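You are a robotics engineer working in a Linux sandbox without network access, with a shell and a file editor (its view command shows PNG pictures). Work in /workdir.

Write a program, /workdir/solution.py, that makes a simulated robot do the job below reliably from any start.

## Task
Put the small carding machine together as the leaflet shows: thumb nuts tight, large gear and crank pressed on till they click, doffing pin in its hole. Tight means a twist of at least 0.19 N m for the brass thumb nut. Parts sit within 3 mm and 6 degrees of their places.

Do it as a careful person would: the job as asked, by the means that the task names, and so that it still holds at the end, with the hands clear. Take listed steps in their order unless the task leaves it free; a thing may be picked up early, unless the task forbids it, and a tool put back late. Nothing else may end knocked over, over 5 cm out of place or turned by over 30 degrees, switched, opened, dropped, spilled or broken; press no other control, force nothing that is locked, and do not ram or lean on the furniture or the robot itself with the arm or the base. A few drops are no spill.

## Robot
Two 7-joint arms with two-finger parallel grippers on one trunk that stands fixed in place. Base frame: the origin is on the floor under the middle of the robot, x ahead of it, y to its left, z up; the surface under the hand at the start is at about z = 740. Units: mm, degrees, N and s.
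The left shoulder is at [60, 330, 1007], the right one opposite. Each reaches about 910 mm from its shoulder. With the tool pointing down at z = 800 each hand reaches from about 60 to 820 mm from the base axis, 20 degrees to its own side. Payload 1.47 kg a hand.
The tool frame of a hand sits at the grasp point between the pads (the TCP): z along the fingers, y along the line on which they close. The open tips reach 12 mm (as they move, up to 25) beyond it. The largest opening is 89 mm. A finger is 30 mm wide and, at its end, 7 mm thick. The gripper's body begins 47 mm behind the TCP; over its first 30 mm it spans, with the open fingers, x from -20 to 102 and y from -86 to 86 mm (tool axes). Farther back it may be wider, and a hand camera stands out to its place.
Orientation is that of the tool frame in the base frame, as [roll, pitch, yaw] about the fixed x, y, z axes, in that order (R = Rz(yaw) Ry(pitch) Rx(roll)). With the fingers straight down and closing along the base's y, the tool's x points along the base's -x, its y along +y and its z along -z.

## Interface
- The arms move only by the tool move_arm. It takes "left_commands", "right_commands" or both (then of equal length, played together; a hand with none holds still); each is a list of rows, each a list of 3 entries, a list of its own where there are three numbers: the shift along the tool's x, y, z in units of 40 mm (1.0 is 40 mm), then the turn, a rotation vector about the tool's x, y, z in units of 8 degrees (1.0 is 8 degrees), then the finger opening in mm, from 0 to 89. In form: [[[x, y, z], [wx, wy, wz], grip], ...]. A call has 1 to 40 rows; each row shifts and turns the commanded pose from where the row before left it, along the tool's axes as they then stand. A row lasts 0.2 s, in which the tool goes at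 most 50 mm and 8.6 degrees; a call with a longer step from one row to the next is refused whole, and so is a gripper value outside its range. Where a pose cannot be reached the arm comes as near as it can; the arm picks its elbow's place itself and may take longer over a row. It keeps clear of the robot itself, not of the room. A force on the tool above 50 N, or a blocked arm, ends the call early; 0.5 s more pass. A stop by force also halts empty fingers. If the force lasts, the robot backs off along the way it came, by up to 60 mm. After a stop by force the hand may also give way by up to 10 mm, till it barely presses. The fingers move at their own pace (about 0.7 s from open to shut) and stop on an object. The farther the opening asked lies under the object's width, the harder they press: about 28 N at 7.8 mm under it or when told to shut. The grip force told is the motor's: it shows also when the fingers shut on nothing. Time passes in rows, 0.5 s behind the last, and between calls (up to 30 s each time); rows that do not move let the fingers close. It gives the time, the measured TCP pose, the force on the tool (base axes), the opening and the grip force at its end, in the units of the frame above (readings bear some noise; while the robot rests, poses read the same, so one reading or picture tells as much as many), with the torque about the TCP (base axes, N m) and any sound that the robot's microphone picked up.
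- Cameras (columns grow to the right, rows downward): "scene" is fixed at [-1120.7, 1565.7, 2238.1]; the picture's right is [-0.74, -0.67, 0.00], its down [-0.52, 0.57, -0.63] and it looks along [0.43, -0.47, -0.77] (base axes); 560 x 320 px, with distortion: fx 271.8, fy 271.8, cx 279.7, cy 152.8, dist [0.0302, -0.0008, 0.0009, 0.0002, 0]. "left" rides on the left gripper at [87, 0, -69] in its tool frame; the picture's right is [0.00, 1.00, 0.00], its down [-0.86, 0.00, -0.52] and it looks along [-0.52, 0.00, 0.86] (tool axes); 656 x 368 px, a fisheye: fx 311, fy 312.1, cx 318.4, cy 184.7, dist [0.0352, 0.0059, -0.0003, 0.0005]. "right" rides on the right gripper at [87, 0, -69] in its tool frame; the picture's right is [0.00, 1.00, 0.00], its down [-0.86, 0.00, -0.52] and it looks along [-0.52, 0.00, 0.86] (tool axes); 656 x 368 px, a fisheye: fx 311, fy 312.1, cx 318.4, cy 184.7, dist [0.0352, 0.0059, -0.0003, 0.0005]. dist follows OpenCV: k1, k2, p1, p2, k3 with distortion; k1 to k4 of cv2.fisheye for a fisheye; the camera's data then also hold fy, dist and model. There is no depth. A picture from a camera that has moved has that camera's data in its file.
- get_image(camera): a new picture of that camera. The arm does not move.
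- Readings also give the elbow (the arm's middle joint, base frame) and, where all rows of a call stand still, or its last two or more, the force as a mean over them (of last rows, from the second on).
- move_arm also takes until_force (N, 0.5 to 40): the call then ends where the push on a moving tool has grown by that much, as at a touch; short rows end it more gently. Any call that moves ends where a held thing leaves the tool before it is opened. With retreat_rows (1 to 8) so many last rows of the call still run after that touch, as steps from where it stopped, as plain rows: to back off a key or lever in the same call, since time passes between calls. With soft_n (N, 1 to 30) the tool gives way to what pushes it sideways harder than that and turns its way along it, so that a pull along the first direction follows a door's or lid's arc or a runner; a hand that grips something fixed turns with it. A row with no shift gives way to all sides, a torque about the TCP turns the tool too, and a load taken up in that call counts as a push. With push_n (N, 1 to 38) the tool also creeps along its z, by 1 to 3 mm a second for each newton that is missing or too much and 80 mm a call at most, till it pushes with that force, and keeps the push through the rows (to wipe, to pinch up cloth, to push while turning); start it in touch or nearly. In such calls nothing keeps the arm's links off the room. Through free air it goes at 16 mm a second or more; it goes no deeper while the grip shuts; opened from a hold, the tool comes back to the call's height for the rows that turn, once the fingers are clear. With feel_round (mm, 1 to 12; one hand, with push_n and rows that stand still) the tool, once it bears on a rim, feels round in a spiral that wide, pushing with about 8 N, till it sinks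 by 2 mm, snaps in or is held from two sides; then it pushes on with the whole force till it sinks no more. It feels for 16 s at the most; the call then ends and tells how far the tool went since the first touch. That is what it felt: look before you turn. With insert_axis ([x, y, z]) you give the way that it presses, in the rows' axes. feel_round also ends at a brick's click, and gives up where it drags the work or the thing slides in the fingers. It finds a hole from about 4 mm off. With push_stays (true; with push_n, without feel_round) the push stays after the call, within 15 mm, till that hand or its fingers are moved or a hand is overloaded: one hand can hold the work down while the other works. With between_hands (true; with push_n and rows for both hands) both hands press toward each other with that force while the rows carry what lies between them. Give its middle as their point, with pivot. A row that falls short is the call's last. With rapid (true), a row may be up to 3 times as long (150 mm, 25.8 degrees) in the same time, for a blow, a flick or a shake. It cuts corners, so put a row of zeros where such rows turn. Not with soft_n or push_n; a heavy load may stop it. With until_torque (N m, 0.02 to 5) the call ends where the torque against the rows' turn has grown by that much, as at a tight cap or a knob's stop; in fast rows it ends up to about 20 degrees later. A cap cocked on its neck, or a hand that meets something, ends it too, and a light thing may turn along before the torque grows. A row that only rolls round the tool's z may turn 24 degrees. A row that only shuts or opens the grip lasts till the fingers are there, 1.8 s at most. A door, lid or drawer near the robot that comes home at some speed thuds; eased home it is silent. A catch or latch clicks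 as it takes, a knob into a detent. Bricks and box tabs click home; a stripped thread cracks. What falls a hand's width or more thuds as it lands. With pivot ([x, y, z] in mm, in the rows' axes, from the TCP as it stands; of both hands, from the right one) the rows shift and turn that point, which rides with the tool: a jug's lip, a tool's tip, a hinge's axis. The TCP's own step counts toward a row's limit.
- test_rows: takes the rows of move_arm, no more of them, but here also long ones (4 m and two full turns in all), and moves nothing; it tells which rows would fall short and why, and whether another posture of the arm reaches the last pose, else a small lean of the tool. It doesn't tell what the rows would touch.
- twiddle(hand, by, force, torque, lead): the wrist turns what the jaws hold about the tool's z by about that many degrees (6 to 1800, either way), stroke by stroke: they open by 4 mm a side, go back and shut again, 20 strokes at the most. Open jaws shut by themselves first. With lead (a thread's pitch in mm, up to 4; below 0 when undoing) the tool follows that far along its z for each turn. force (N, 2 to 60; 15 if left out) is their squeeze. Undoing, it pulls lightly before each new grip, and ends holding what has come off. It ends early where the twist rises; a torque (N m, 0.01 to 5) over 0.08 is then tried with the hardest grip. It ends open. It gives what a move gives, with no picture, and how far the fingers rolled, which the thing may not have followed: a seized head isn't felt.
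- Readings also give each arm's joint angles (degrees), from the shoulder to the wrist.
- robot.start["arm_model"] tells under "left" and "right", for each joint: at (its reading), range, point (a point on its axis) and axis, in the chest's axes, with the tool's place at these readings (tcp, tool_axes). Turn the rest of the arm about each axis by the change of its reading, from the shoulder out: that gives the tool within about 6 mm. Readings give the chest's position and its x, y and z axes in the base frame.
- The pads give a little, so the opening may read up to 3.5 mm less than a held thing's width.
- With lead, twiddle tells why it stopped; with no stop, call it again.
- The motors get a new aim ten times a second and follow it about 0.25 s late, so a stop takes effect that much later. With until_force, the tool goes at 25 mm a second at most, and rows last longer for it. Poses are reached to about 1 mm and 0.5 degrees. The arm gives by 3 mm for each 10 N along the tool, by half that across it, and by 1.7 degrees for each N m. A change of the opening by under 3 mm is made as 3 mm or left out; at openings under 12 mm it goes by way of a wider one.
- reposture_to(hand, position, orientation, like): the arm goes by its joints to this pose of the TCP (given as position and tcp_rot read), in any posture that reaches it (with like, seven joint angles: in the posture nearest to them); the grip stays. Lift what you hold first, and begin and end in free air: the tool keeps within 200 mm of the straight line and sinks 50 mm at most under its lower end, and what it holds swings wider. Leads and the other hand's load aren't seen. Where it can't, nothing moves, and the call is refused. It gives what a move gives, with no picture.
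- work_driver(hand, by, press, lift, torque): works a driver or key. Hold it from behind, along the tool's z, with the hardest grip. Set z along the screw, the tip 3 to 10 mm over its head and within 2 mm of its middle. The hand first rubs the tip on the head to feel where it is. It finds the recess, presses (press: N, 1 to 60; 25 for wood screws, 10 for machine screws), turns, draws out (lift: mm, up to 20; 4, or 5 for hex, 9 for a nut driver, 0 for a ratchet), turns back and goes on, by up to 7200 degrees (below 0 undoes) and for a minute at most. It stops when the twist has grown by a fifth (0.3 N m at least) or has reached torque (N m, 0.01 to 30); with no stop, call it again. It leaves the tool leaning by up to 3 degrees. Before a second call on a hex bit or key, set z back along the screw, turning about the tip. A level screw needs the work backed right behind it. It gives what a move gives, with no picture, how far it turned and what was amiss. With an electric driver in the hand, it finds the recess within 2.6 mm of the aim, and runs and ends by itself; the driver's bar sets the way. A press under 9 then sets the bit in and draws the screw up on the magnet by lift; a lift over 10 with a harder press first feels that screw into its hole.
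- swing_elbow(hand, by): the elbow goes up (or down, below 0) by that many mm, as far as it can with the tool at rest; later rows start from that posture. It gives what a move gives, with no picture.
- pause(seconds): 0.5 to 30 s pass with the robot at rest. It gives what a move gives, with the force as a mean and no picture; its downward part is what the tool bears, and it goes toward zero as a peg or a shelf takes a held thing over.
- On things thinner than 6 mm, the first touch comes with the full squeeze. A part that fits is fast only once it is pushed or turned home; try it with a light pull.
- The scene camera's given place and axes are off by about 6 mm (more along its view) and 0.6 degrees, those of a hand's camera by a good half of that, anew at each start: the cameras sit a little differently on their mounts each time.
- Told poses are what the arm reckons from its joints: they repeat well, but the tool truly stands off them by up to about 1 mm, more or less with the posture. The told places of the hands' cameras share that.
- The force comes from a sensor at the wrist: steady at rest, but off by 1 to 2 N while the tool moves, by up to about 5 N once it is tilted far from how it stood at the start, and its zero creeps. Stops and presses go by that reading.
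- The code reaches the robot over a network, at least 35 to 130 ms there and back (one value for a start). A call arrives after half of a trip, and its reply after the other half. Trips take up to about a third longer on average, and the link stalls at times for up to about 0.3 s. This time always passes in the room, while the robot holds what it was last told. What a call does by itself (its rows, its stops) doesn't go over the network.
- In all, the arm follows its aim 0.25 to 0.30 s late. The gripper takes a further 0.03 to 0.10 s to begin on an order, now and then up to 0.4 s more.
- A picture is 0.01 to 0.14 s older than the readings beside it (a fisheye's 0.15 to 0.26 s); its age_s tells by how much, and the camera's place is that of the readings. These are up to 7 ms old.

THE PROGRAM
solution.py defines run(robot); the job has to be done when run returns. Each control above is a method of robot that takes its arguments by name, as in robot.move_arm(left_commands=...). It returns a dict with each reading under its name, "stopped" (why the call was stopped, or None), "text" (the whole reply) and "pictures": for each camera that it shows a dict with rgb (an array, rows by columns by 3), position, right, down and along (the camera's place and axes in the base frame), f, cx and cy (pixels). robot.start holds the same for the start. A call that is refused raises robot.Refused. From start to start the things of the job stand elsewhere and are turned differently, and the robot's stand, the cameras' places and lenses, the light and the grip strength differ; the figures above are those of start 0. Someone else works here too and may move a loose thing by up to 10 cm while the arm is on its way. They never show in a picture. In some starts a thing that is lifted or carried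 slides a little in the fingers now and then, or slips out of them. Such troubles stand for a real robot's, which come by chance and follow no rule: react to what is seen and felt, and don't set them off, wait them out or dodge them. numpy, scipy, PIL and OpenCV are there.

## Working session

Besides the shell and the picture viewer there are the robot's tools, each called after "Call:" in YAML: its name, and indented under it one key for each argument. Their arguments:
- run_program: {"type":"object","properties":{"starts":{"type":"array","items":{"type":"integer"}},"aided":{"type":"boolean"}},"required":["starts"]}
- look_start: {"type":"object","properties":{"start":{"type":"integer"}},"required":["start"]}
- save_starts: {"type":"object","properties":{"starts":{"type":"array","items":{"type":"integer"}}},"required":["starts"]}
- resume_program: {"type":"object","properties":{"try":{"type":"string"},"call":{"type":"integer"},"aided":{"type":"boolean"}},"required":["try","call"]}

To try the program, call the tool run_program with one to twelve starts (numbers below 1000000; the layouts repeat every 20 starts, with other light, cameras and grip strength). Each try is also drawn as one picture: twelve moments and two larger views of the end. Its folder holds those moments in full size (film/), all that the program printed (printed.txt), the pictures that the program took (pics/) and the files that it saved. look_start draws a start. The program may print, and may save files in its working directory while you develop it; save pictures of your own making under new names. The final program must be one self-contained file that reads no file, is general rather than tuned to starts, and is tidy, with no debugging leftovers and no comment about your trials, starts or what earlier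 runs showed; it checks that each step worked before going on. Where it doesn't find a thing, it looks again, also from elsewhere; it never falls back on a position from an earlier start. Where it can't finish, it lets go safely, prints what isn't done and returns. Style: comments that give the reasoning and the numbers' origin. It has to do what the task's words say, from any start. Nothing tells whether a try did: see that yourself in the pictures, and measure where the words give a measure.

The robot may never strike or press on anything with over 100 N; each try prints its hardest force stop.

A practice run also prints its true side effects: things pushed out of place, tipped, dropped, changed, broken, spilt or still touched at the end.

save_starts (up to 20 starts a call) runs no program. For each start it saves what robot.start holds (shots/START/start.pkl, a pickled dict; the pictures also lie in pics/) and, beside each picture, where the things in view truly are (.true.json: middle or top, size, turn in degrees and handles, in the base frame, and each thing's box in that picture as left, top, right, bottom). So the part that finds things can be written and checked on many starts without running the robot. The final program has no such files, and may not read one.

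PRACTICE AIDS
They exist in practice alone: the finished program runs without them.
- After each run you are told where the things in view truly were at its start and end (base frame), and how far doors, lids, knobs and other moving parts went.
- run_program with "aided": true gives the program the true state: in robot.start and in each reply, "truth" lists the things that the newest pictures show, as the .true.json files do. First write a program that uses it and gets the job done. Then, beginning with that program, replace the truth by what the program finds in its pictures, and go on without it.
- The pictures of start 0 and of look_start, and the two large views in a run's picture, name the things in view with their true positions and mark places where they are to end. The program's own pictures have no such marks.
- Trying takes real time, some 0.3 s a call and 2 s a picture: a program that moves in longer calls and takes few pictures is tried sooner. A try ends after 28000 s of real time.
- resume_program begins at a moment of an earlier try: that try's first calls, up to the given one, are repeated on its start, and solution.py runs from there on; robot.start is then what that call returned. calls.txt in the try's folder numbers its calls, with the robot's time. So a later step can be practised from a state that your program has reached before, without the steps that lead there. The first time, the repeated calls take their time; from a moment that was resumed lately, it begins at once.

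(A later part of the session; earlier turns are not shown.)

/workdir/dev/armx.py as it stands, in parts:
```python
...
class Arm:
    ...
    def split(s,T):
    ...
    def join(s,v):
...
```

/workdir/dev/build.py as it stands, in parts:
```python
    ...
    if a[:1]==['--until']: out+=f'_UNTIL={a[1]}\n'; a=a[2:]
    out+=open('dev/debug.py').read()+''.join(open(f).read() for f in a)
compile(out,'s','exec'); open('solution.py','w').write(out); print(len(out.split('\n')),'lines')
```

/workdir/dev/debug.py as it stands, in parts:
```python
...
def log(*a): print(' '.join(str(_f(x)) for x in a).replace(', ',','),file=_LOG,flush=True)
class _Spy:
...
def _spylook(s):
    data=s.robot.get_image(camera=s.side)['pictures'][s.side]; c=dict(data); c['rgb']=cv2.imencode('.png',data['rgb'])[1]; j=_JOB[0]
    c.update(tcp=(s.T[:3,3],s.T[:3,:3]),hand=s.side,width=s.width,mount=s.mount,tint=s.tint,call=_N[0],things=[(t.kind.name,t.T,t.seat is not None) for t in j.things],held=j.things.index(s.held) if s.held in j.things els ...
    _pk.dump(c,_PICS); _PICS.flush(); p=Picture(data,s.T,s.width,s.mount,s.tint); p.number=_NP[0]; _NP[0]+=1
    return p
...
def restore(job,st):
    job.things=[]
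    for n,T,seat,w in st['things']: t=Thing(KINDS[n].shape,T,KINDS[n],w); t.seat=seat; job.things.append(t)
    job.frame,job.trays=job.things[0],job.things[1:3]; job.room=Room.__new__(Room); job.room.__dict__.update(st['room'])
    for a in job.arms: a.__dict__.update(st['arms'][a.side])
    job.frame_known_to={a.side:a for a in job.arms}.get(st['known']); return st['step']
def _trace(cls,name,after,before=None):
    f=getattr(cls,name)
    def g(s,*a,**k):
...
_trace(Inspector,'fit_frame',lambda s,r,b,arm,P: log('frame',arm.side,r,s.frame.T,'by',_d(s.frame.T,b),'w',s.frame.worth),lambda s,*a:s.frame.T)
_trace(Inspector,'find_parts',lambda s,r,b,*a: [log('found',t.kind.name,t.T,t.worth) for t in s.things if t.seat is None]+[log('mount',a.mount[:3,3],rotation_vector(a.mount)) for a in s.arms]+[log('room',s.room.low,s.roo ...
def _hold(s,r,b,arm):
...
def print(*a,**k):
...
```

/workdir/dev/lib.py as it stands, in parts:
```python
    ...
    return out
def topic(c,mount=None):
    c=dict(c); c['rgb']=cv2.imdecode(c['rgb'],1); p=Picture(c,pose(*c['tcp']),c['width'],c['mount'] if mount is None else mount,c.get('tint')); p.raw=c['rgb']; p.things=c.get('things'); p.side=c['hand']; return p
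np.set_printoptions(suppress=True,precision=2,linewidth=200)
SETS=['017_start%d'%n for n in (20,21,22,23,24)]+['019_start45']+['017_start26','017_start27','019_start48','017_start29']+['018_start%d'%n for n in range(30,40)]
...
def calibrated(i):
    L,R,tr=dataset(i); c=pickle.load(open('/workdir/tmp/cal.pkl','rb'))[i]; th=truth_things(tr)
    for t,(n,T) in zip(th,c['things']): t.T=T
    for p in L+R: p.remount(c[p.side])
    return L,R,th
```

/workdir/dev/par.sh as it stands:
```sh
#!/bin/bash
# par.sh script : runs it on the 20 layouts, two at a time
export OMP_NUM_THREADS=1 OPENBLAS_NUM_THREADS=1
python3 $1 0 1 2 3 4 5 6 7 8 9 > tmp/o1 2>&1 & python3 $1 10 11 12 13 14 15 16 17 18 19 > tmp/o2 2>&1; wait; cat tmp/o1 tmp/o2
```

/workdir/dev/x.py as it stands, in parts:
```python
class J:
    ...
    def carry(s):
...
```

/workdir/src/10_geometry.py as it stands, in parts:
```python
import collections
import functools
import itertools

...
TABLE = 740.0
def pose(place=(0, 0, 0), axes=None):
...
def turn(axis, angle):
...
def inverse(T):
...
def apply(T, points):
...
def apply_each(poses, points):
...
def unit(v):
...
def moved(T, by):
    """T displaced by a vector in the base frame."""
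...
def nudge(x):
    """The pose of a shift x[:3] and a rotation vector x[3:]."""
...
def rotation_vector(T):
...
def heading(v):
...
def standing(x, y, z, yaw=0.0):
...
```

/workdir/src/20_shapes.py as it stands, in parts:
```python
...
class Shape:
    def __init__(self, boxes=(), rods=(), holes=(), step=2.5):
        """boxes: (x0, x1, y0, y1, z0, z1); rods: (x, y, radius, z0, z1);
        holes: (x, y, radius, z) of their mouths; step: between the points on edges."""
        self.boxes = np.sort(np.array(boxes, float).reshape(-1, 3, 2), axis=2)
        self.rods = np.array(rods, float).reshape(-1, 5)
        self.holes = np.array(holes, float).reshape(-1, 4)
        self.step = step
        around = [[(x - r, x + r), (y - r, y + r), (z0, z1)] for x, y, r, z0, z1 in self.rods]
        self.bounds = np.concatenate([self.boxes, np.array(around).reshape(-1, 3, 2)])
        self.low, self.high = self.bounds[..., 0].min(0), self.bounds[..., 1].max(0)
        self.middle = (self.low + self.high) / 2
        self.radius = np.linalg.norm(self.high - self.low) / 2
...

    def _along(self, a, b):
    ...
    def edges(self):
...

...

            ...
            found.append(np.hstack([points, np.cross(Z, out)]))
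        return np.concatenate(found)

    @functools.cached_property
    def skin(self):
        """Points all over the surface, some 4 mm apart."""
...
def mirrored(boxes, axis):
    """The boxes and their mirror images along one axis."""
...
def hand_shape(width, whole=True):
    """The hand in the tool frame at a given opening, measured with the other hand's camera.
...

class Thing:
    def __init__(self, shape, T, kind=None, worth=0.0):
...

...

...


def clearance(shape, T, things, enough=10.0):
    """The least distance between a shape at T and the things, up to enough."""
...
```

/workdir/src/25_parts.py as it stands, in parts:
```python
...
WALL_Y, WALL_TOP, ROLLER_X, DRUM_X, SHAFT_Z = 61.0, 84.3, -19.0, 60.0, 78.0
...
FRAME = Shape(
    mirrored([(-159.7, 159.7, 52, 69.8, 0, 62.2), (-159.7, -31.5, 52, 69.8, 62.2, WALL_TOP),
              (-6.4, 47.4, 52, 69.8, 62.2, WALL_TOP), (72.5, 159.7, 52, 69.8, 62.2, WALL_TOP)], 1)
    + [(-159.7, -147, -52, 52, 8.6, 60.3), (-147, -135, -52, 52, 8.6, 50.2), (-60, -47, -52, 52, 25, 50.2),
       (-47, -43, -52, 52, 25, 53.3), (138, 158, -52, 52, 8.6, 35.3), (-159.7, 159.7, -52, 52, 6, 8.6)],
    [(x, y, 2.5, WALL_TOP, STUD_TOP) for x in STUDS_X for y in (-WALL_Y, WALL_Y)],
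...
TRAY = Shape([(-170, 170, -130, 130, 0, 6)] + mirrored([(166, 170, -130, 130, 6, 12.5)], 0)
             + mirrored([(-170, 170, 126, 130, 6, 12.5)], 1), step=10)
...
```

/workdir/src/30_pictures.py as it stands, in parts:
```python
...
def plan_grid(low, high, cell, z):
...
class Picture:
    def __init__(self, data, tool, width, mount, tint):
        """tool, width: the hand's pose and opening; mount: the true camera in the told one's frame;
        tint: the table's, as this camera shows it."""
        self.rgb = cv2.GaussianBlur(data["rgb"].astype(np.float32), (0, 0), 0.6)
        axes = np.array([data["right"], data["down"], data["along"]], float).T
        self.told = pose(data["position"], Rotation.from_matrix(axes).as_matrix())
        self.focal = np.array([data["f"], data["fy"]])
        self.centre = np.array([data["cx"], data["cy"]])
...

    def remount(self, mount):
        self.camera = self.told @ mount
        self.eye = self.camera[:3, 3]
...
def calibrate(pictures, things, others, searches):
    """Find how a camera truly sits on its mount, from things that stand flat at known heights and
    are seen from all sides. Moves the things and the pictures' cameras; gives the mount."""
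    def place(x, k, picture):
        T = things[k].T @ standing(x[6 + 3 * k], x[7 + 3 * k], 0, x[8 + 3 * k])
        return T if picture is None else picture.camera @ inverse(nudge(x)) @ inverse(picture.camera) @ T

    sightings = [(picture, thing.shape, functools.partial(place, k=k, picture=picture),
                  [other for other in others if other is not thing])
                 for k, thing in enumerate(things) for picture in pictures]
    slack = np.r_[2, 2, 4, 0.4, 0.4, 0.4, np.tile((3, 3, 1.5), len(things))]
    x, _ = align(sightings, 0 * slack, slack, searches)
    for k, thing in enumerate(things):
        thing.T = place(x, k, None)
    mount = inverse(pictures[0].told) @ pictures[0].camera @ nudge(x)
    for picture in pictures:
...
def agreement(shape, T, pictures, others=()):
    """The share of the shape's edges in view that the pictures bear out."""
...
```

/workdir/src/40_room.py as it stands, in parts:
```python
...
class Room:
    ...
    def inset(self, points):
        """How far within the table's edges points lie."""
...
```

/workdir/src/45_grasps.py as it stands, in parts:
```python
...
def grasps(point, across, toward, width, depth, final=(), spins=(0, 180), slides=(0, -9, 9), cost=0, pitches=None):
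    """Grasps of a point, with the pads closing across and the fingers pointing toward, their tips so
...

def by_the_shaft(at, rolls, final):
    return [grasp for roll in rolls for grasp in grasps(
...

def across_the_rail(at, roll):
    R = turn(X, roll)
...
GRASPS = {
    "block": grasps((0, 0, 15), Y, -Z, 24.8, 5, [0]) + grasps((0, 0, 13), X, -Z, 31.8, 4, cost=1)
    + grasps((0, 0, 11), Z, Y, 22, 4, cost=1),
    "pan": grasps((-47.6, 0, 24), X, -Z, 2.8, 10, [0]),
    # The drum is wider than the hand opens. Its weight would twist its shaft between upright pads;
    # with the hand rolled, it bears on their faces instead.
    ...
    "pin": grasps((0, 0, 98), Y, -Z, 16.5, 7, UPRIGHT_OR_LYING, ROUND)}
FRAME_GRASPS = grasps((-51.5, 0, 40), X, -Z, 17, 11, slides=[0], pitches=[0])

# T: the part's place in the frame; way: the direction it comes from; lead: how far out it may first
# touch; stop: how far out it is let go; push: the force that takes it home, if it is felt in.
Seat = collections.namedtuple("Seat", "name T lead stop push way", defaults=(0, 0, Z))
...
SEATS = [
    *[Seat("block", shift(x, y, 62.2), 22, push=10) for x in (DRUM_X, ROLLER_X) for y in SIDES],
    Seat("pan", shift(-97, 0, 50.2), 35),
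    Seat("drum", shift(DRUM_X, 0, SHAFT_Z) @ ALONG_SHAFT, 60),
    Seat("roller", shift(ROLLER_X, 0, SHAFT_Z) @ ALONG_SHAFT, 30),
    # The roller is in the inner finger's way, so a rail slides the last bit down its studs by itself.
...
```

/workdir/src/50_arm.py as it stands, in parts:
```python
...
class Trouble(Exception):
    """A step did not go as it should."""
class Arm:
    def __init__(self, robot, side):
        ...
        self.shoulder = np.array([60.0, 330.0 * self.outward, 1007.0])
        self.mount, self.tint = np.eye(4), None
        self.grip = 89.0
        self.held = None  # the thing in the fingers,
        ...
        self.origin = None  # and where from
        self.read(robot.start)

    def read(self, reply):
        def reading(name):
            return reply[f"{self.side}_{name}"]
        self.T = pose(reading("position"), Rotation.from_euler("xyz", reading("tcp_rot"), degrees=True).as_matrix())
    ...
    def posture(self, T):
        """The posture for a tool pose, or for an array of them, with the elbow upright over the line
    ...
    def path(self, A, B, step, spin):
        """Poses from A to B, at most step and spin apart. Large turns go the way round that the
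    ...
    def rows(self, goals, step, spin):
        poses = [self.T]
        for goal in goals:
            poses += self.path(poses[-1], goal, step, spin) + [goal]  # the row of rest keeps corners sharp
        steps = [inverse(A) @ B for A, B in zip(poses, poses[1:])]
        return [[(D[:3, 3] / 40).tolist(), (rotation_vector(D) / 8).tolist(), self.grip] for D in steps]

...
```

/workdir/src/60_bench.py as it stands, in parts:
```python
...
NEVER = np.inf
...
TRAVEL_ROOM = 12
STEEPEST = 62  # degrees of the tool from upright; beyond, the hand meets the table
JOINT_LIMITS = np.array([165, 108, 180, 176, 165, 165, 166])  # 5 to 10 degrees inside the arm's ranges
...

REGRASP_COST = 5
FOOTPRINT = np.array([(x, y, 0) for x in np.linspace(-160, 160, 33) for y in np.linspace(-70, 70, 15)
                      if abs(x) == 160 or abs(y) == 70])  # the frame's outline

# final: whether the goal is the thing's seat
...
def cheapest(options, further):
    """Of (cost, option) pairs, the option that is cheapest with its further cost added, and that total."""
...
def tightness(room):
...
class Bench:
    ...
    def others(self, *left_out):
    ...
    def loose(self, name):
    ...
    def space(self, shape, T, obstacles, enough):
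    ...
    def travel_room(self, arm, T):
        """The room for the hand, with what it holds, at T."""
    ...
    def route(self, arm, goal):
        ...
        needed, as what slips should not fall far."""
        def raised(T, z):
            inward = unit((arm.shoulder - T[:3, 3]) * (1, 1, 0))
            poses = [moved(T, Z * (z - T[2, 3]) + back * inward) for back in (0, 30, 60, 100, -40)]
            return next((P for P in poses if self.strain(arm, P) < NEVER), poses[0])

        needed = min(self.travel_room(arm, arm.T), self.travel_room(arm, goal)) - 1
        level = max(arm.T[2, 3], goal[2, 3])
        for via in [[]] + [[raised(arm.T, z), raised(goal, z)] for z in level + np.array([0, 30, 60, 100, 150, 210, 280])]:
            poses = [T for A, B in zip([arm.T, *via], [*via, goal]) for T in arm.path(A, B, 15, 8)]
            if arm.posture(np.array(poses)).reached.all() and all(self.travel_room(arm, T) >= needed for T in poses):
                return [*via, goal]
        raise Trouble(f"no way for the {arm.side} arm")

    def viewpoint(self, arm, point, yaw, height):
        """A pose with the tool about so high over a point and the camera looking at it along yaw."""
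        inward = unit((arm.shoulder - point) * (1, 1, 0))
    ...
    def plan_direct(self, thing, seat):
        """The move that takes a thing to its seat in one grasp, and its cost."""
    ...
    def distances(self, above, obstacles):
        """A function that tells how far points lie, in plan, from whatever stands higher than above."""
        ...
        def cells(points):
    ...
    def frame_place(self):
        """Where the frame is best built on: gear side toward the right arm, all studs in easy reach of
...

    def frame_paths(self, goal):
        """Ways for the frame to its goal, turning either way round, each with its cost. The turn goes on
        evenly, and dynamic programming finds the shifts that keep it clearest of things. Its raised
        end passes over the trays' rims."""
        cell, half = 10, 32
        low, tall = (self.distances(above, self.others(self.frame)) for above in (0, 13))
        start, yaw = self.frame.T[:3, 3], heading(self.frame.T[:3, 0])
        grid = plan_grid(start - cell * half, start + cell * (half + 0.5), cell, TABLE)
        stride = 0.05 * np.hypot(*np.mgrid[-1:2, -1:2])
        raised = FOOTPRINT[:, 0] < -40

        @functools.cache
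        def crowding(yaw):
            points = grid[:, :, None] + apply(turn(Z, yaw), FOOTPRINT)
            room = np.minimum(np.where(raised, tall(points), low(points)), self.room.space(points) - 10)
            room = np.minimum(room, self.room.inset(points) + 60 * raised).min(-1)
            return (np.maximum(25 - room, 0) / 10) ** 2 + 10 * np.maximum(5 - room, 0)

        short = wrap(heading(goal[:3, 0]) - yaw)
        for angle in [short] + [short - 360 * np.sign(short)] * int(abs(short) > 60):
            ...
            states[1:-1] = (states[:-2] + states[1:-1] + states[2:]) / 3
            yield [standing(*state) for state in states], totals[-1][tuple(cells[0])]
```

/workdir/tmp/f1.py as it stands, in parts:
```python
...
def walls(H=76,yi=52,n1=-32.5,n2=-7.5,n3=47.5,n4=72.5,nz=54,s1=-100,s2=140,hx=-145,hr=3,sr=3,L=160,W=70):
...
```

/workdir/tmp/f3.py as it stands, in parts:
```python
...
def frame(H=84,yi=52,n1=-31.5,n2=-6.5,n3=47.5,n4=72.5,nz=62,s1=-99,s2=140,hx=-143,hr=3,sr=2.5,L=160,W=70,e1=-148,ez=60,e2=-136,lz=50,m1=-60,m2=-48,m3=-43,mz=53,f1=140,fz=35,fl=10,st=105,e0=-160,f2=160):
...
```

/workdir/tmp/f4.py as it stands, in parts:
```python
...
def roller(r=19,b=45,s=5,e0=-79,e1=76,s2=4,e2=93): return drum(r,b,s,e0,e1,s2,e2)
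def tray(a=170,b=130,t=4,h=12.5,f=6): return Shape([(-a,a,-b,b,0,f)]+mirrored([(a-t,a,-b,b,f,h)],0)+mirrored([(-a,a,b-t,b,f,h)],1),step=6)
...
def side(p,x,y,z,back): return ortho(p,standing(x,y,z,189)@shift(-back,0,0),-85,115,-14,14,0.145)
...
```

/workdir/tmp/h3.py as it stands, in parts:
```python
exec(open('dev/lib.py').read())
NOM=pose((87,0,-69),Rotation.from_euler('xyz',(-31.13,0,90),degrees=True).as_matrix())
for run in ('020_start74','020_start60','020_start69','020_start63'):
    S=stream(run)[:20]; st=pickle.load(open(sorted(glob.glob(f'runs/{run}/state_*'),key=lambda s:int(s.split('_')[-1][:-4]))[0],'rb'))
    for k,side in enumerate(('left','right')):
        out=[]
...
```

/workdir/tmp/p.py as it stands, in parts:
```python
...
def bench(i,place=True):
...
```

```bash
cd /workdir; cp -r src src_020
python3 - <<'E'
import re
def sub(f,a,b,n=1):
    s=open(f).read(); assert s.count(a)>=1,(f,a); assert n==0 or s.count(a)==n,(f,a,s.count(a)); open(f,'w').write(s.replace(a,b))
sub('src/10_geometry.py','import collections\n','import collections\nimport copy\n')
f='src/20_shapes.py'
sub(f,'''    def __init__(self, boxes=(), rods=(), holes=(), step=2.5):
        """boxes: (x0, x1, y0, y1, z0, z1); rods: (x, y, radius, z0, z1);
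        holes: (x, y, radius, z) of their mouths; step: between the points on edges."""''','''    def __init__(self, boxes=(), rods=(), holes=(), lines=(), step=2.5):
        """boxes: (x0, x1, y0, y1, z0, z1); rods: (x, y, radius, z0, z1); holes: (x, y, radius, z) of
        their mouths; lines: bare edges, as boxes with one length; step: between the points on edges."""''')
sub(f,'''        self.step = step
''','''        self.lines = np.sort(np.array(lines, float).reshape(-1, 3, 2), axis=2)
        self.step = step
''')
sub(f,'np.concatenate([self.boxes, np.array(around)','np.concatenate([self.boxes, self.lines, np.array(around)')
sub(f,'''        return np.concatenate(found)

    @functools.cached_property
    def skin''','''        for a, b in self.lines.transpose(0, 2, 1):
            points = self._along(a, b)
            found.append(np.hstack([points, unit(b - a) + 0 * points]))
        return np.concatenate(found)

    @functools.cached_property
    def skin''')
sub(f,'''class Thing:''','''# The wide open fingers' outline as their own camera sees it, in the tool frame. Its points are set
# close, so that it outweighs the far things in a calibration.
FINGERS = Shape(lines=mirrored([(15.3, 15.3, 52.2, 52.2, -4, 8), (15.3, 15.3, 47.4, 51.2, 9.9, 9.9),
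                                (-12, 12, 44.9, 44.9, 10.5, 10.5), (-14.9, -14.9, 44.9, 44.9, -14, 7)], 1), step=0.15)


class Thing:''')
f='src/30_pictures.py'
sub(f,'''        """tool, width: the hand's pose and opening; mount: the true camera in the told one's frame;
        tint: the table's, as this camera shows it."""
        self.rgb = cv2.GaussianBlur(data["rgb"].astype(np.float32), (0, 0), 0.6)
        axes = np.array([data["right"], data["down"], data["along"]], float).T
        self.told = pose(data["position"], Rotation.from_matrix(axes).as_matrix())
''','''        """tool, width: the hand's pose and opening; mount: the camera in the tool frame; tint: the
        table's, as this camera shows it. The camera's told place is not used, as it can be 2 mm off
        the told tool's, and the hand goes by that one."""
        self.rgb = cv2.GaussianBlur(data["rgb"].astype(np.float32), (0, 0), 0.6)
        self.tool = tool
''')
sub(f,'self.camera = self.told @ mount','self.camera = self.tool @ mount')
sub(f,'''    """Find how a camera truly sits on its mount, from things that stand flat at known heights and
    are seen from all sides. Moves the things and the pictures' cameras; gives the mount."""
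    def place(x, k, picture):
        T = things[k].T @ standing(x[6 + 3 * k], x[7 + 3 * k], 0, x[8 + 3 * k])
        return T if picture is None else picture.camera @ inverse(nudge(x)) @ inverse(picture.camera) @ T

    sightings = [(picture, thing.shape, functools.partial(place, k=k, picture=picture),
                  [other for other in others if other is not thing])
                 for k, thing in enumerate(things) for picture in pictures]
''','''    """Find how a camera truly sits on its mount, from the open fingers and from things that stand flat
    and are seen from all sides. Moves the things and the pictures' cameras; gives the mount."""
    def place(x, k):
        return things[k].T @ standing(x[6 + 3 * k], x[7 + 3 * k], 0, x[8 + 3 * k])

    def seeming(picture, k, x):
        T = picture.tool if k is None else place(x, k)
        return picture.camera @ inverse(nudge(x)) @ inverse(picture.camera) @ T

    blend = copy.copy(pictures[0])  # in the pictures' mean, the fingers stand out from a blur
    blend.rgb, blend.blinds = np.mean([picture.rgb for picture in pictures], 0), []
    sightings = [(blend, FINGERS, functools.partial(seeming, blend, None), [])] + [
        (picture, thing.shape, functools.partial(seeming, picture, k), [other for other in others if other is not thing])
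        for k, thing in enumerate(things) for picture in pictures]
''')
sub(f,'''        thing.T = place(x, k, None)
    mount = inverse(pictures[0].told) @ pictures[0].camera @ nudge(x)''','''        thing.T = place(x, k)
    mount = inverse(blend.tool) @ blend.camera @ nudge(x)''')
f='src/50_arm.py'
sub(f,'''        self.mount, self.tint = np.eye(4), None
''','''        self.tint = None
''')
sub(f,'''        self.read(robot.start)
''','''        self.read(robot.start)
        camera = robot.start["pictures"][side]
        axes = Rotation.from_matrix(np.transpose([camera["right"], camera["down"], camera["along"]])).as_matrix()
        self.mount = inverse(self.T) @ pose(camera["position"], axes)
''')
sub(f,'''        poses = [self.T]
        for goal in goals:
            poses += self.path(poses[-1], goal, step, spin) + [goal]  # the row of rest keeps corners sharp
        steps = [inverse(A) @ B for A, B in zip(poses, poses[1:])]
''','''        poses = []
        for start, goal in zip([self.T, *goals], goals):
            poses += self.path(start, goal, step, spin) + [goal]  # the row of rest keeps corners sharp
        return self.rows_through(poses)

    def rows_through(self, poses):
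        steps = [inverse(A) @ B for A, B in zip([self.T, *poses], poses)]
''')
sub('dev/debug.py',"width=s.width,mount=s.mount,","width=s.width,v2=1,mount=s.mount,")
sub('dev/debug.py',"log('mount',a.mount[:3,3],rotation_vector(a.mount))","log('mount',a.mount[:3,3],Rotation.from_matrix(a.mount[:3,:3]).as_euler('xyz',degrees=True))")
sub('dev/debug.py',"    for a in job.arms: a.__dict__.update(st['arms'][a.side])\n","    for a in job.arms:\n        a.__dict__.update(st['arms'][a.side])\n        if a.mount[0,3]<50: a.mount=pose((87,0,-69),Rotation.from_euler('xyz',(-31.13,0,90),degrees=True).as_matrix())@a.mount\n")
sub('dev/lib.py',"def topic(c,mount=None):\n    c=dict(c); c['rgb']=cv2.imdecode(c['rgb'],1); p=Picture(c,pose(*c['tcp']),c['width'],c['mount'] if mount is None else mount,c.get('tint'))","NOM=pose((87,0,-69),Rotation.from_euler('xyz',(-31.13,0,90),degrees=True).as_matrix())\ndef newmount(m): return NOM@m if m[0,3]<50 else m\ndef topic(c,mount=None):\n    c=dict(c); c['rgb']=cv2.imdecode(c['rgb'],1); p=Picture(c,pose(*c['tcp']),c['width'],newmount(c['mount'] if mount is None else mount),c.get('tint'))")
sub('dev/lib.py',"p.remount(c[p.side])","p.remount(newmount(c[p.side]))")
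E
cat > tmp/h4.py <<'E'
exec(open('dev/lib.py').read())
for i in map(int,sys.argv[1:]):
    L,R,th=calibrated(i); n=5 if SETS[i]>'018' else 4; out=[]
    for k,P in enumerate((L,R)):
        old=inverse(P[0].tool)@P[0].camera; F,tray=th[0],th[-2+k]; others=[th[0],th[-2],th[-1]]
        for p in P: p.remount(moved(NOM,(-1,1,1.7)))
        tray.T=tray.T@standing(2,-3,0,1)
        m=calibrate(P[:n],[tray],[],1); a=_=m
        for s in 1,0: m=calibrate(P,[tray,F],others,s)
        b=copy.copy(P[0]); b.rgb=np.mean([p.rgb for p in P],0); b.blinds=[]
        D=lambda m: np.r_[(m-old)[:3,3],rotation_vector(inverse(old)@m)]
        out.append(f'{D(a)[:3]} {D(m)} ag {agreement(FINGERS,b.tool,[b]):.2f} {agreement(FRAME,F.T,P,others[1:]):.2f} {agreement(TRAY,tray.T,P,[F]):.2f} {F.T[:2,3]}')
    print(i,*out,sep='\n  ' if 0 else ' | ')
E
dev/par.sh tmp/h4.py
```

```text
0 | [ 0.51  0.07 -0.56] [ 0.8  -0.57 -0.15 -0.1   0.1   0.03] ag 0.96 0.70 0.57 [529.86 -68.05] | [-0.09 -0.6  -2.03] [-0.1  -0.59 -1.97 -0.05  0.08  0.01] ag 0.99 0.72 0.69 [529.9  -67.67]
1 | [ 0.57 -0.61 -0.25] [ 0.63 -0.44 -0.05 -0.11  0.07 -0.01] ag 0.98 0.67 0.68 [515.99 100.89] | [ 0.49 -1.03 -1.09] [ 0.67 -0.67 -1.57 -0.11  0.11  0.04] ag 0.78 0.66 0.61 [516.29 101.43]
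2 | [ 0.26 -0.24 -0.9 ] [ 0.21 -0.09 -0.65 -0.05  0.05 -0.05] ag 0.95 0.73 0.69 [554.55   4.72] | [-0.13 -0.05 -1.42] [-0.13  0.07 -1.46 -0.05  0.03 -0.07] ag 0.98 0.74 0.70 [553.05   3.62]
3 | [-1.07  0.3   0.86] [-0.86  0.16  0.86  0.04 -0.01 -0.02] ag 0.93 0.59 0.60 [432.65   2.88] | [ 0.11 -0.5  -2.33] [ 0.   -0.54 -2.11 -0.02  0.04  0.06] ag 0.95 0.72 0.69 [433.6    2.66]
4 | [ 0.03  0.05 -0.09] [-0.12  0.4  -0.27 -0.22 -0.3   0.15] ag 0.96 0.46 0.45 [ 531.4  -181.58] | [-0.57  0.36 -1.86] [-0.57  0.38 -1.77  0.04 -0.05  0.  ] ag 0.97 0.70 0.53 [ 533.69 -183.38]
5 | [-0.01 -0.84 -0.35] [ 0.06  0.11 -0.29 -0.05 -0.02 -0.01] ag 0.98 0.71 0.65 [526.54  84.93] | [ 0.11 -0.18 -2.04] [ 0.03  0.03 -1.99 -0.04 -0.04  0.09] ag 0.96 0.73 0.72 [527.52  84.64]
6 | [-0.53  0.33 -0.29] [-0.57  0.24 -0.26  0.02 -0.04  0.04] ag 0.98 0.72 0.74 [495.24 -62.32] | [-0.33 -0.67 -2.04] [-0.33 -0.91 -2.01 -0.02  0.1   0.01] ag 0.99 0.72 0.44 [494.6 -62. ]
7 | [-0.   -0.59 -0.48] [ 0.06 -0.53 -0.3  -0.05  0.13 -0.09] ag 0.97 0.70 0.68 [482.27  30.15] | [ 0.34 -0.06 -2.93] [ 0.31 -0.26 -2.68 -0.03  0.08 -0.13] ag 0.94 0.69 0.68 [481.91  31.07]
8 | [-0.26  0.23 -0.58] [-0.34  0.57 -0.58  0.04 -0.08  0.01] ag 0.98 0.69 0.69 [462.96  38.71] | [-0.55 -0.23 -0.5 ] [-0.56 -0.03 -0.39 -0.06  0.03  0.05] ag 0.98 0.70 0.72 [462.87  38.48]
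9 | [ 0.28 -0.51  0.06] [ 0.17 -0.18 -0.09 -0.06  0.03 -0.04] ag 0.96 0.70 0.74 [ 603.2  -132.18] | [-0.06 -0.53 -1.63] [-0.01  0.06 -1.51 -0.07  0.02 -0.01] ag 0.99 0.69 0.57 [ 602.91 -132.58]
10 | [ 0.54 -0.4  -0.02] [ 0.35 -0.49 -0.21 -0.11  0.03 -0.03] ag 0.98 0.71 0.66 [506.66  -7.31] | [-0.58 -1.26 -2.71] [-0.5  -1.07 -2.58  0.06  0.12  0.08] ag 0.98 0.67 0.66 [507.12  -6.36]
11 | [ 0.33 -0.78 -0.23] [ 0.56 -0.58  0.1  -0.11  0.09 -0.04] ag 0.98 0.70 0.64 [482.96  38.94] | [ 0.03  0.14 -1.82] [-0.07 -0.18 -1.82 -0.02  0.02  0.02] ag 0.99 0.71 0.70 [483.48  39.08]
12 | [-0.26 -0.5   0.46] [-0.18 -0.31  0.69 -0.08  0.07 -0.02] ag 0.98 0.70 0.71 [575.41 -98.68] | [ 0.54 -1.31 -0.96] [ 0.55 -0.59 -0.91 -0.16  0.1  -0.09] ag 0.98 0.73 0.67 [576.07 -97.85]
13 | [ 0.05 -0.43 -0.64] [-0.   -0.46 -0.52 -0.04  0.05 -0.05] ag 0.98 0.71 0.74 [543.37  12.64] | [ 0.07 -0.73 -2.15] [ 0.03 -0.67 -2.08 -0.04  0.06  0.01] ag 0.98 0.72 0.71 [543.45  13.55]
14 | [ 0.88 -0.18  0.21] [ 0.77 -0.14  0.13 -0.15  0.07 -0.09] ag 0.98 0.60 0.63 [494.09 -57.4 ] | [-0.17 -0.73 -2.32] [ 0.02 -0.72 -1.99 -0.06  0.18 -0.07] ag 0.98 0.71 0.64 [494.63 -56.96]
15 | [ 0.43  0.29 -0.22] [ 0.43  0.06 -0.11 -0.09 -0.02  0.07] ag 0.98 0.65 0.73 [477.58 -11.45] | [ 1.2   0.41 -1.29] [ 0.91 -0.15 -1.53 -0.17 -0.    0.01] ag 0.98 0.73 0.72 [476.68 -10.4 ]
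16 | [ 0.1   0.18 -0.06] [-0.03 -0.07 -0.16 -0.06  0.01 -0.07] ag 0.96 0.66 0.48 [ 590.12 -103.66] | [ 0.83 -1.07 -0.93] [ 0.79 -0.96 -0.88 -0.15  0.13 -0.  ] ag 0.97 0.72 0.71 [ 589.46 -103.38]
17 | [ 0.99 -0.25 -0.43] [ 0.95 -0.2  -0.35 -0.13 -0.03  0.11] ag 0.97 0.75 0.72 [513.72  82.21] | [-0.23 -0.83 -1.4 ] [-0.16 -0.67 -1.46 -0.03  0.05 -0.03] ag 0.98 0.70 0.70 [513.97  82.48]
18 | [-0.31 -0.43  0.51] [-0.26 -0.48  0.48  0.01  0.06  0.05] ag 0.98 0.68 0.70 [ 503.92 -118.08] | [-0.59 -0.48 -2.58] [-0.59 -0.44 -2.5   0.05  0.09 -0.11] ag 0.98 0.73 0.68 [ 503.44 -117.77]
19 | [ 0.14 -0.08 -0.57] [ 0.11 -0.01 -0.39 -0.05  0.    0.07] ag 0.96 0.75 0.73 [460.72 130.14] | [-1.4  -0.67 -2.68] [-1.28 -0.73 -2.45  0.12  0.14 -0.12] ag 0.98 0.69 0.71 [460.95 130.83]
```

```bash
cd /workdir; cat > dev/ed.py <<'E'
def sub(f,a,b,n=1):
    f='/workdir/'+(f if '/' in f else __import__('glob').glob(f'/workdir/src/{f}*')[0][9:]); s=open(f).read(); assert s.count(a)>=1,(f,a); assert n==0 or s.count(a)==n,(f,a,s.count(a)); open(f,'w').write(s.replace(a,b))
def cut(f,a,b,new):
    """replace from the start of a up to (not including) b"""
    f=__import__('glob').glob(f'/workdir/src/{f}*')[0]; s=open(f).read(); i=s.index(a); j=s.index(b,i+1) if b else len(s); open(f,'w').write(s[:i]+new+s[j:])
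E
python3 - <<'E'
exec(open('dev/ed.py').read())
cut('45','def by_the_shaft','def across_the_rail','''def by_the_shaft(at, rolls, pitches):
    """Grasps across a long shaft, rolled about it from upright and with the hand leaning off the part's body."""
    return [grasp for roll in rolls for spin, sign in ((0, 1), (180, -1)) for pitch in pitches for grasp in grasps(
        (0, 0, at), apply(turn(Z, roll), X), apply(turn(Z, roll), -Y), 7.6, 9, [sign * pitch], [spin], [0],
        abs(abs(roll) - abs(rolls[0])) / 3, [sign * pitch])]


''')
cut('45','    # The drum is wider','    "rail"','''    # The drum is wider than the hand opens. Its 0.4 N m would twist its shaft between upright pads, which
    # hold 0.3 N m by friction; with the hand rolled, most of it bears on their faces instead.
    "drum": by_the_shaft(93, (65, -65, 60, -60, 55, -55, 50, -50), (12, 0)),
    # Next to the drum there is no room for fingers round the roller.
    "roller": by_the_shaft(91, (15, -15, 20, -20, 10, -10, 0), [0]) + grasps((0, 0, 0), X, -Y, 42.9, 8, pitches=[0]),
''')
cut('45','FRAME_GRASPS =','\n# T: the part','''# Pairs of grasps that have the frame's middle between them: by its end bars, or by its walls.
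FRAME_GRASPS = [pair for one, other in [
    [((-147.3, 0, 44), X, 24.7), ((148, 0, 27), X, 20)],
    *[[((near, y, 76), Y, 17.8), ((far, -y, 76), Y, 17.8)] for near, far in ((-125, 115), (-70, 95)) for y in (-WALL_Y, WALL_Y)]]
    for pair in itertools.product(*[grasps(point, across, -Z, width, 7, slides=[0], pitches=[0])
                                    for point, across, width in (one, other)])]
''')
sub('60','STEEPEST = 62','STEEPEST = 72')
cut('60','        def raised(T, z):','    def viewpoint','''        def raised(T, z):
            inward = unit((arm.shoulder - T[:3, 3]) * (1, 1, 0))
            poses = [moved(T, Z * (z - T[2, 3]) + back * inward) for back in (0, 30, 60, 100, -40, 160, 240)]
            return next((P for P in poses if self.strain(arm, P) < NEVER), poses[0])

        needed = min(self.travel_room(arm, arm.T), self.travel_room(arm, goal)) - 1
        low, high = sorted((arm.T[2, 3], goal[2, 3]))
        for z in [*np.arange(low, high - 15, 50), *high + np.array([0, 30, 60, 100, 150, 210, 280])]:
            via = [raised(T, z) for T in (arm.T, goal) if T[2, 3] < z - 3]
            poses = [T for A, B in zip([arm.T, *via], [*via, goal]) for T in arm.path(A, B, 15, 8)]
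            if arm.posture(np.array(poses)).reached.all() and all(self.travel_room(arm, T) >= needed for T in poses):
                return [*via, goal]
        raise Trouble(f"no way for the {arm.side} arm")

''')
cut('60','    def frame_paths','        short = wrap','''    def frame_paths(self, goal):
        """Ways for the frame to its goal, lifted over the trays' rims and turning either way round, each
        with its cost. The turn goes on evenly, and dynamic programming finds the shifts that keep it
        clearest of things."""
        cell, half = 10, 32
        tall = self.distances(FRAME_LIFT - 6, self.others(self.frame))
        start, yaw = self.frame.T[:3, 3], heading(self.frame.T[:3, 0])
        grid = plan_grid(start - cell * half, start + cell * (half + 0.5), cell, TABLE + FRAME_LIFT)
        stride = 0.05 * np.hypot(*np.mgrid[-1:2, -1:2])

        @functools.cache
        def crowding(yaw):
            points = grid[:, :, None] + apply(turn(Z, yaw), FOOTPRINT)
            room = np.minimum.reduce([tall(points), self.room.space(points) - 10, self.room.inset(points) + 50]).min(-1)
            return (np.maximum(35 - room, 0) / 15) ** 2 + 10 * np.maximum(5 - room, 0)

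''')
sub('60','''            yield [standing(*state) for state in states], totals[-1][tuple(cells[0])]''','''            yield np.array([standing(*state) for state in states]), totals[-1][tuple(cells[0])]

    def plan_carry(self, goal):
        """The frame's path to its goal and a grasp for each hand, or None."""
        def strain(arm, tools):
            # A jump in the last joint's angle would be a pass through its stop.
            jump = np.abs(np.diff(arm.posture(tools).joints[:, 6])).max(initial=0) > 90
            return NEVER if jump else self.strain(arm, np.r_[tools, moved(tools[[0, -1]], 60 * Z)]).max()

        def room_cost(option):
            path, pair = option
            hands = [Thing(hand_shape(round(grasp.width + FRAME_SPARE)), grasp.T) for grasp in pair]
            return tightness(clearance(hands[0].shape, hands[0].T, hands[1:], 30) - 25) + sum(
                tightness(min(self.space(hand.shape, F @ hand.T, self.others(self.frame), 10) - 5
                              for F in (self.frame.T, *path[::3], goal))) for hand in hands)

        options = [(cost + len(path) / 30 + sum(strain(arm, path @ grasp.T) for arm, grasp in zip(self.arms, pair)), (path, pair))
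                   for path, cost in self.frame_paths(goal) if cost < 100
                   for pair in FRAME_GRASPS + [pair[::-1] for pair in FRAME_GRASPS]]
        return cheapest(options, room_cost)[0]''')
sub('60','REGRASP_COST = 5\n','REGRASP_COST = 5\nFRAME_LIFT = 24  # over the trays\' rims, which are 12.5 high\nFRAME_SPARE = 18  # by which the jaws are wider than the frame\'s bars as they near them\n')
E
cat > tmp/c.py <<'E'
exec(open('tmp/p.py').read().split("if __name__")[0])
for i in map(int,sys.argv[1:]):
    b=bench(i,False); t0=time.time(); G=b.frame_place(); out=f'{b.frame.T[:2,3].round()} {heading(b.frame.T[:3,0]):.0f}>{G[:2,3].round()} {heading(G[:3,0]):.0f}'
    r=b.plan_carry(G)
    if r:
        path,pair=r; tall=b.distances(18,b.others(b.frame))
        out+=f' n{len(path)} room {tall(apply_each(path,FOOTPRINT)).min():.0f} '+' '.join(f'{g.T[:2,3].round()} s{b.strain(a,path@g.T).max():.1f}' for a,g in zip(b.arms,pair))
    else: out+=' NONE '+str([round(c) for p,c in b.frame_paths(G)])
    h=np.array([g.T for g in GRASPS['drum']]); b.frame.T=G
    for t in b.things:
        if t.kind.name=='block': t.T=G@[s for s in SEATS if s.name=='block'][sum(x.seat is not None for x in b.things)].T; t.seat=inverse(G)@t.T
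    d=b.loose('drum')[0]; m,c=b.plan_direct(d,SEATS[5])
    out+=f' | drum {c:.1f}'+(f' {m.arm.side[0]} z{m.grasp.T[:3,2]} x{m.grasp.T[2,0]:.0f} q{m.arm.posture(m.goal@m.grasp.T).joints.round()}' if m else '')
    print(i,out,round(time.time()-t0),flush=True)
E
dev/par.sh tmp/c.py
```

```text
0 [532. -68.] -17>[480.  50.] 0 n18 room 50 [-125.   61.] s0.0 [115. -61.] s0.0 | drum 7.3 r z[ 0.89 -0.41 -0.21] x-1 q[  38.   18.    0.  137. -146.   43.   80.] 1
1 [515. 101.] 49>[520. 120.] 0 n16 room 42 [115.  61.] s0.0 [-125.  -61.] s0.0 | drum 6.5 r z[ 0.89 -0.41 -0.21] x-1 q[  41.   28.    0.  121. -138.   39.   73.] 1
2 [554.   5.] -35>[520.  80.] 0 n17 room 45 [-70.  61.] s0.0 [ 95. -61.] s0.0 | drum 6.8 r z[ 0.89 -0.41 -0.21] x-1 q[  37.   24.    0.  126. -144.   40.   77.] 1
3 [435.   2.] -162>[445.  60.] 5 n49 room 26 [-70.  61.] s1.2 [ 95. -61.] s2.6 | drum 7.1 r z[ 0.89 -0.41 -0.21] x-1 q[  40.   16.    0.  140. -150.   44.   83.] 5
4 [ 535. -183.] 7>[520. -60.] -5 n16 room 62 [-70.  61.] s2.6 [ 95. -61.] s0.0 | drum 7.9 r z[ 0.89 -0.41 -0.21] x-1 q[  23.   15.    0.  142. -160.   43.   87.] 1
5 [529.  85.] -89>[520. 120.] -5 n25 room 37 [-125.   61.] s0.0 [115. -61.] s1.3 | drum 6.0 r z[ 0.89 -0.41 -0.21] x-1 q[  43.   27.    0.  122. -129.   43.   70.] 5
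6 [495. -64.] -179>[470.  20.] 5 n50 room 42 [95. 61.] s2.4 [-70. -61.] s2.4 | drum 7.5 r z[ 0.89 -0.41 -0.21] x-1 q[  33.   15.    0.  140. -159.   42.   86.] 5
7 [482.  29.] -27>[480.  50.] 0 n10 room 71 [-125.   61.] s0.0 [115. -61.] s0.0 | drum 6.9 r z[ 0.89 -0.41 -0.21] x-1 q[  38.   18.    0.  137. -146.   43.   80.] 1
8 [464.  38.] -88>[460.  40.] 5 n25 room 49 [-125.   61.] s0.0 [115. -61.] s1.2 | drum 7.3 r z[ 0.89 -0.41 -0.21] x-1 q[  37.   16.    0.  140. -155.   43.   85.] 5
9 [ 605. -134.] -24>[580. -40.] -5 n15 room 62 [-70.  61.] s0.0 [ 95. -61.] s0.0 | drum 8.0 r z[ 0.89 -0.41 -0.21] x-1 q[  22.   23.    0.  128. -159.   38.   85.] 1
10 [506.  -8.] -170>[490.  60.] 0 n51 room 52 [95. 61.] s1.3 [-70. -61.] s2.0 | drum 6.8 r z[ 0.89 -0.41 -0.21] x-1 q[  38.   20.    0.  134. -145.   42.   79.] 5
11 [482.  40.] -45>[480.  50.] 0 n14 room 40 [-125.   61.] s0.0 [115. -61.] s0.0 | drum 6.9 r z[ 0.89 -0.41 -0.21] x-1 q[  38.   18.    0.  137. -146.   43.   80.] 1
12 [575. -98.] 18>[580. -40.] -5 n13 room 38 [-70.  61.] s0.0 [ 95. -61.] s0.0 | drum 7.9 r z[ 0.89 -0.41 -0.21] x-1 q[  22.   23.    0.  128. -159.   38.   85.] 1
13 [542.  14.] 1>[510.  10.] 0 n5 room 41 [-70.  61.] s0.0 [ 95. -61.] s0.0 | drum 7.6 r z[ 0.89 -0.41 -0.21] x-1 q[  31.   18.    0.  136. -155.   41.   84.] 1
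14 [494. -58.] -19>[485.  50.] 0 n17 room 68 [-125.   61.] s0.0 [115. -61.] s0.0 | drum 7.3 r z[ 0.89 -0.41 -0.21] x-1 q[  38.   18.    0.  136. -147.   43.   80.] 1
15 [477. -12.] -178>[485.  60.] 0 n49 room 37 [95. 61.] s1.6 [-70. -61.] s2.0 | drum 6.8 r z[ 0.89 -0.41 -0.21] x-1 q[  39.   19.    0.  135. -145.   43.   79.] 5
16 [ 590. -104.] -120>[560. -20.] 0 n32 room 32 [-70. -61.] s0.6 [95. 61.] s1.6 | drum 8.4 r z[ 0.89 -0.41 -0.21] x-1 q[  24.   22.    0.  129. -164.   37.   87.] 5
17 [512.  83.] 10>[512.  83.] 10 n1 room 138 [148.   0.] s0.0 [-147.    0.] s0.0 | drum 7.6 r z[ 0.89 -0.41 -0.21] x-1 q[  35.   25.    0.  124. -161.   36.   85.] 1
18 [ 505. -117.] 140>[470. -30.] 5 n41 room 38 [95. 61.] s2.3 [-70. -61.] s0.9 | drum inf 5
19 [460. 131.] -161>[460. 130.] 5 n43 room 34 [-125.   61.] s2.0 [115. -61.] s3.6 | drum 6.6 r z[ 0.89 -0.41 -0.21] x-1 q[  46.   23.    0.  128. -141.   41.   76.] 4
```

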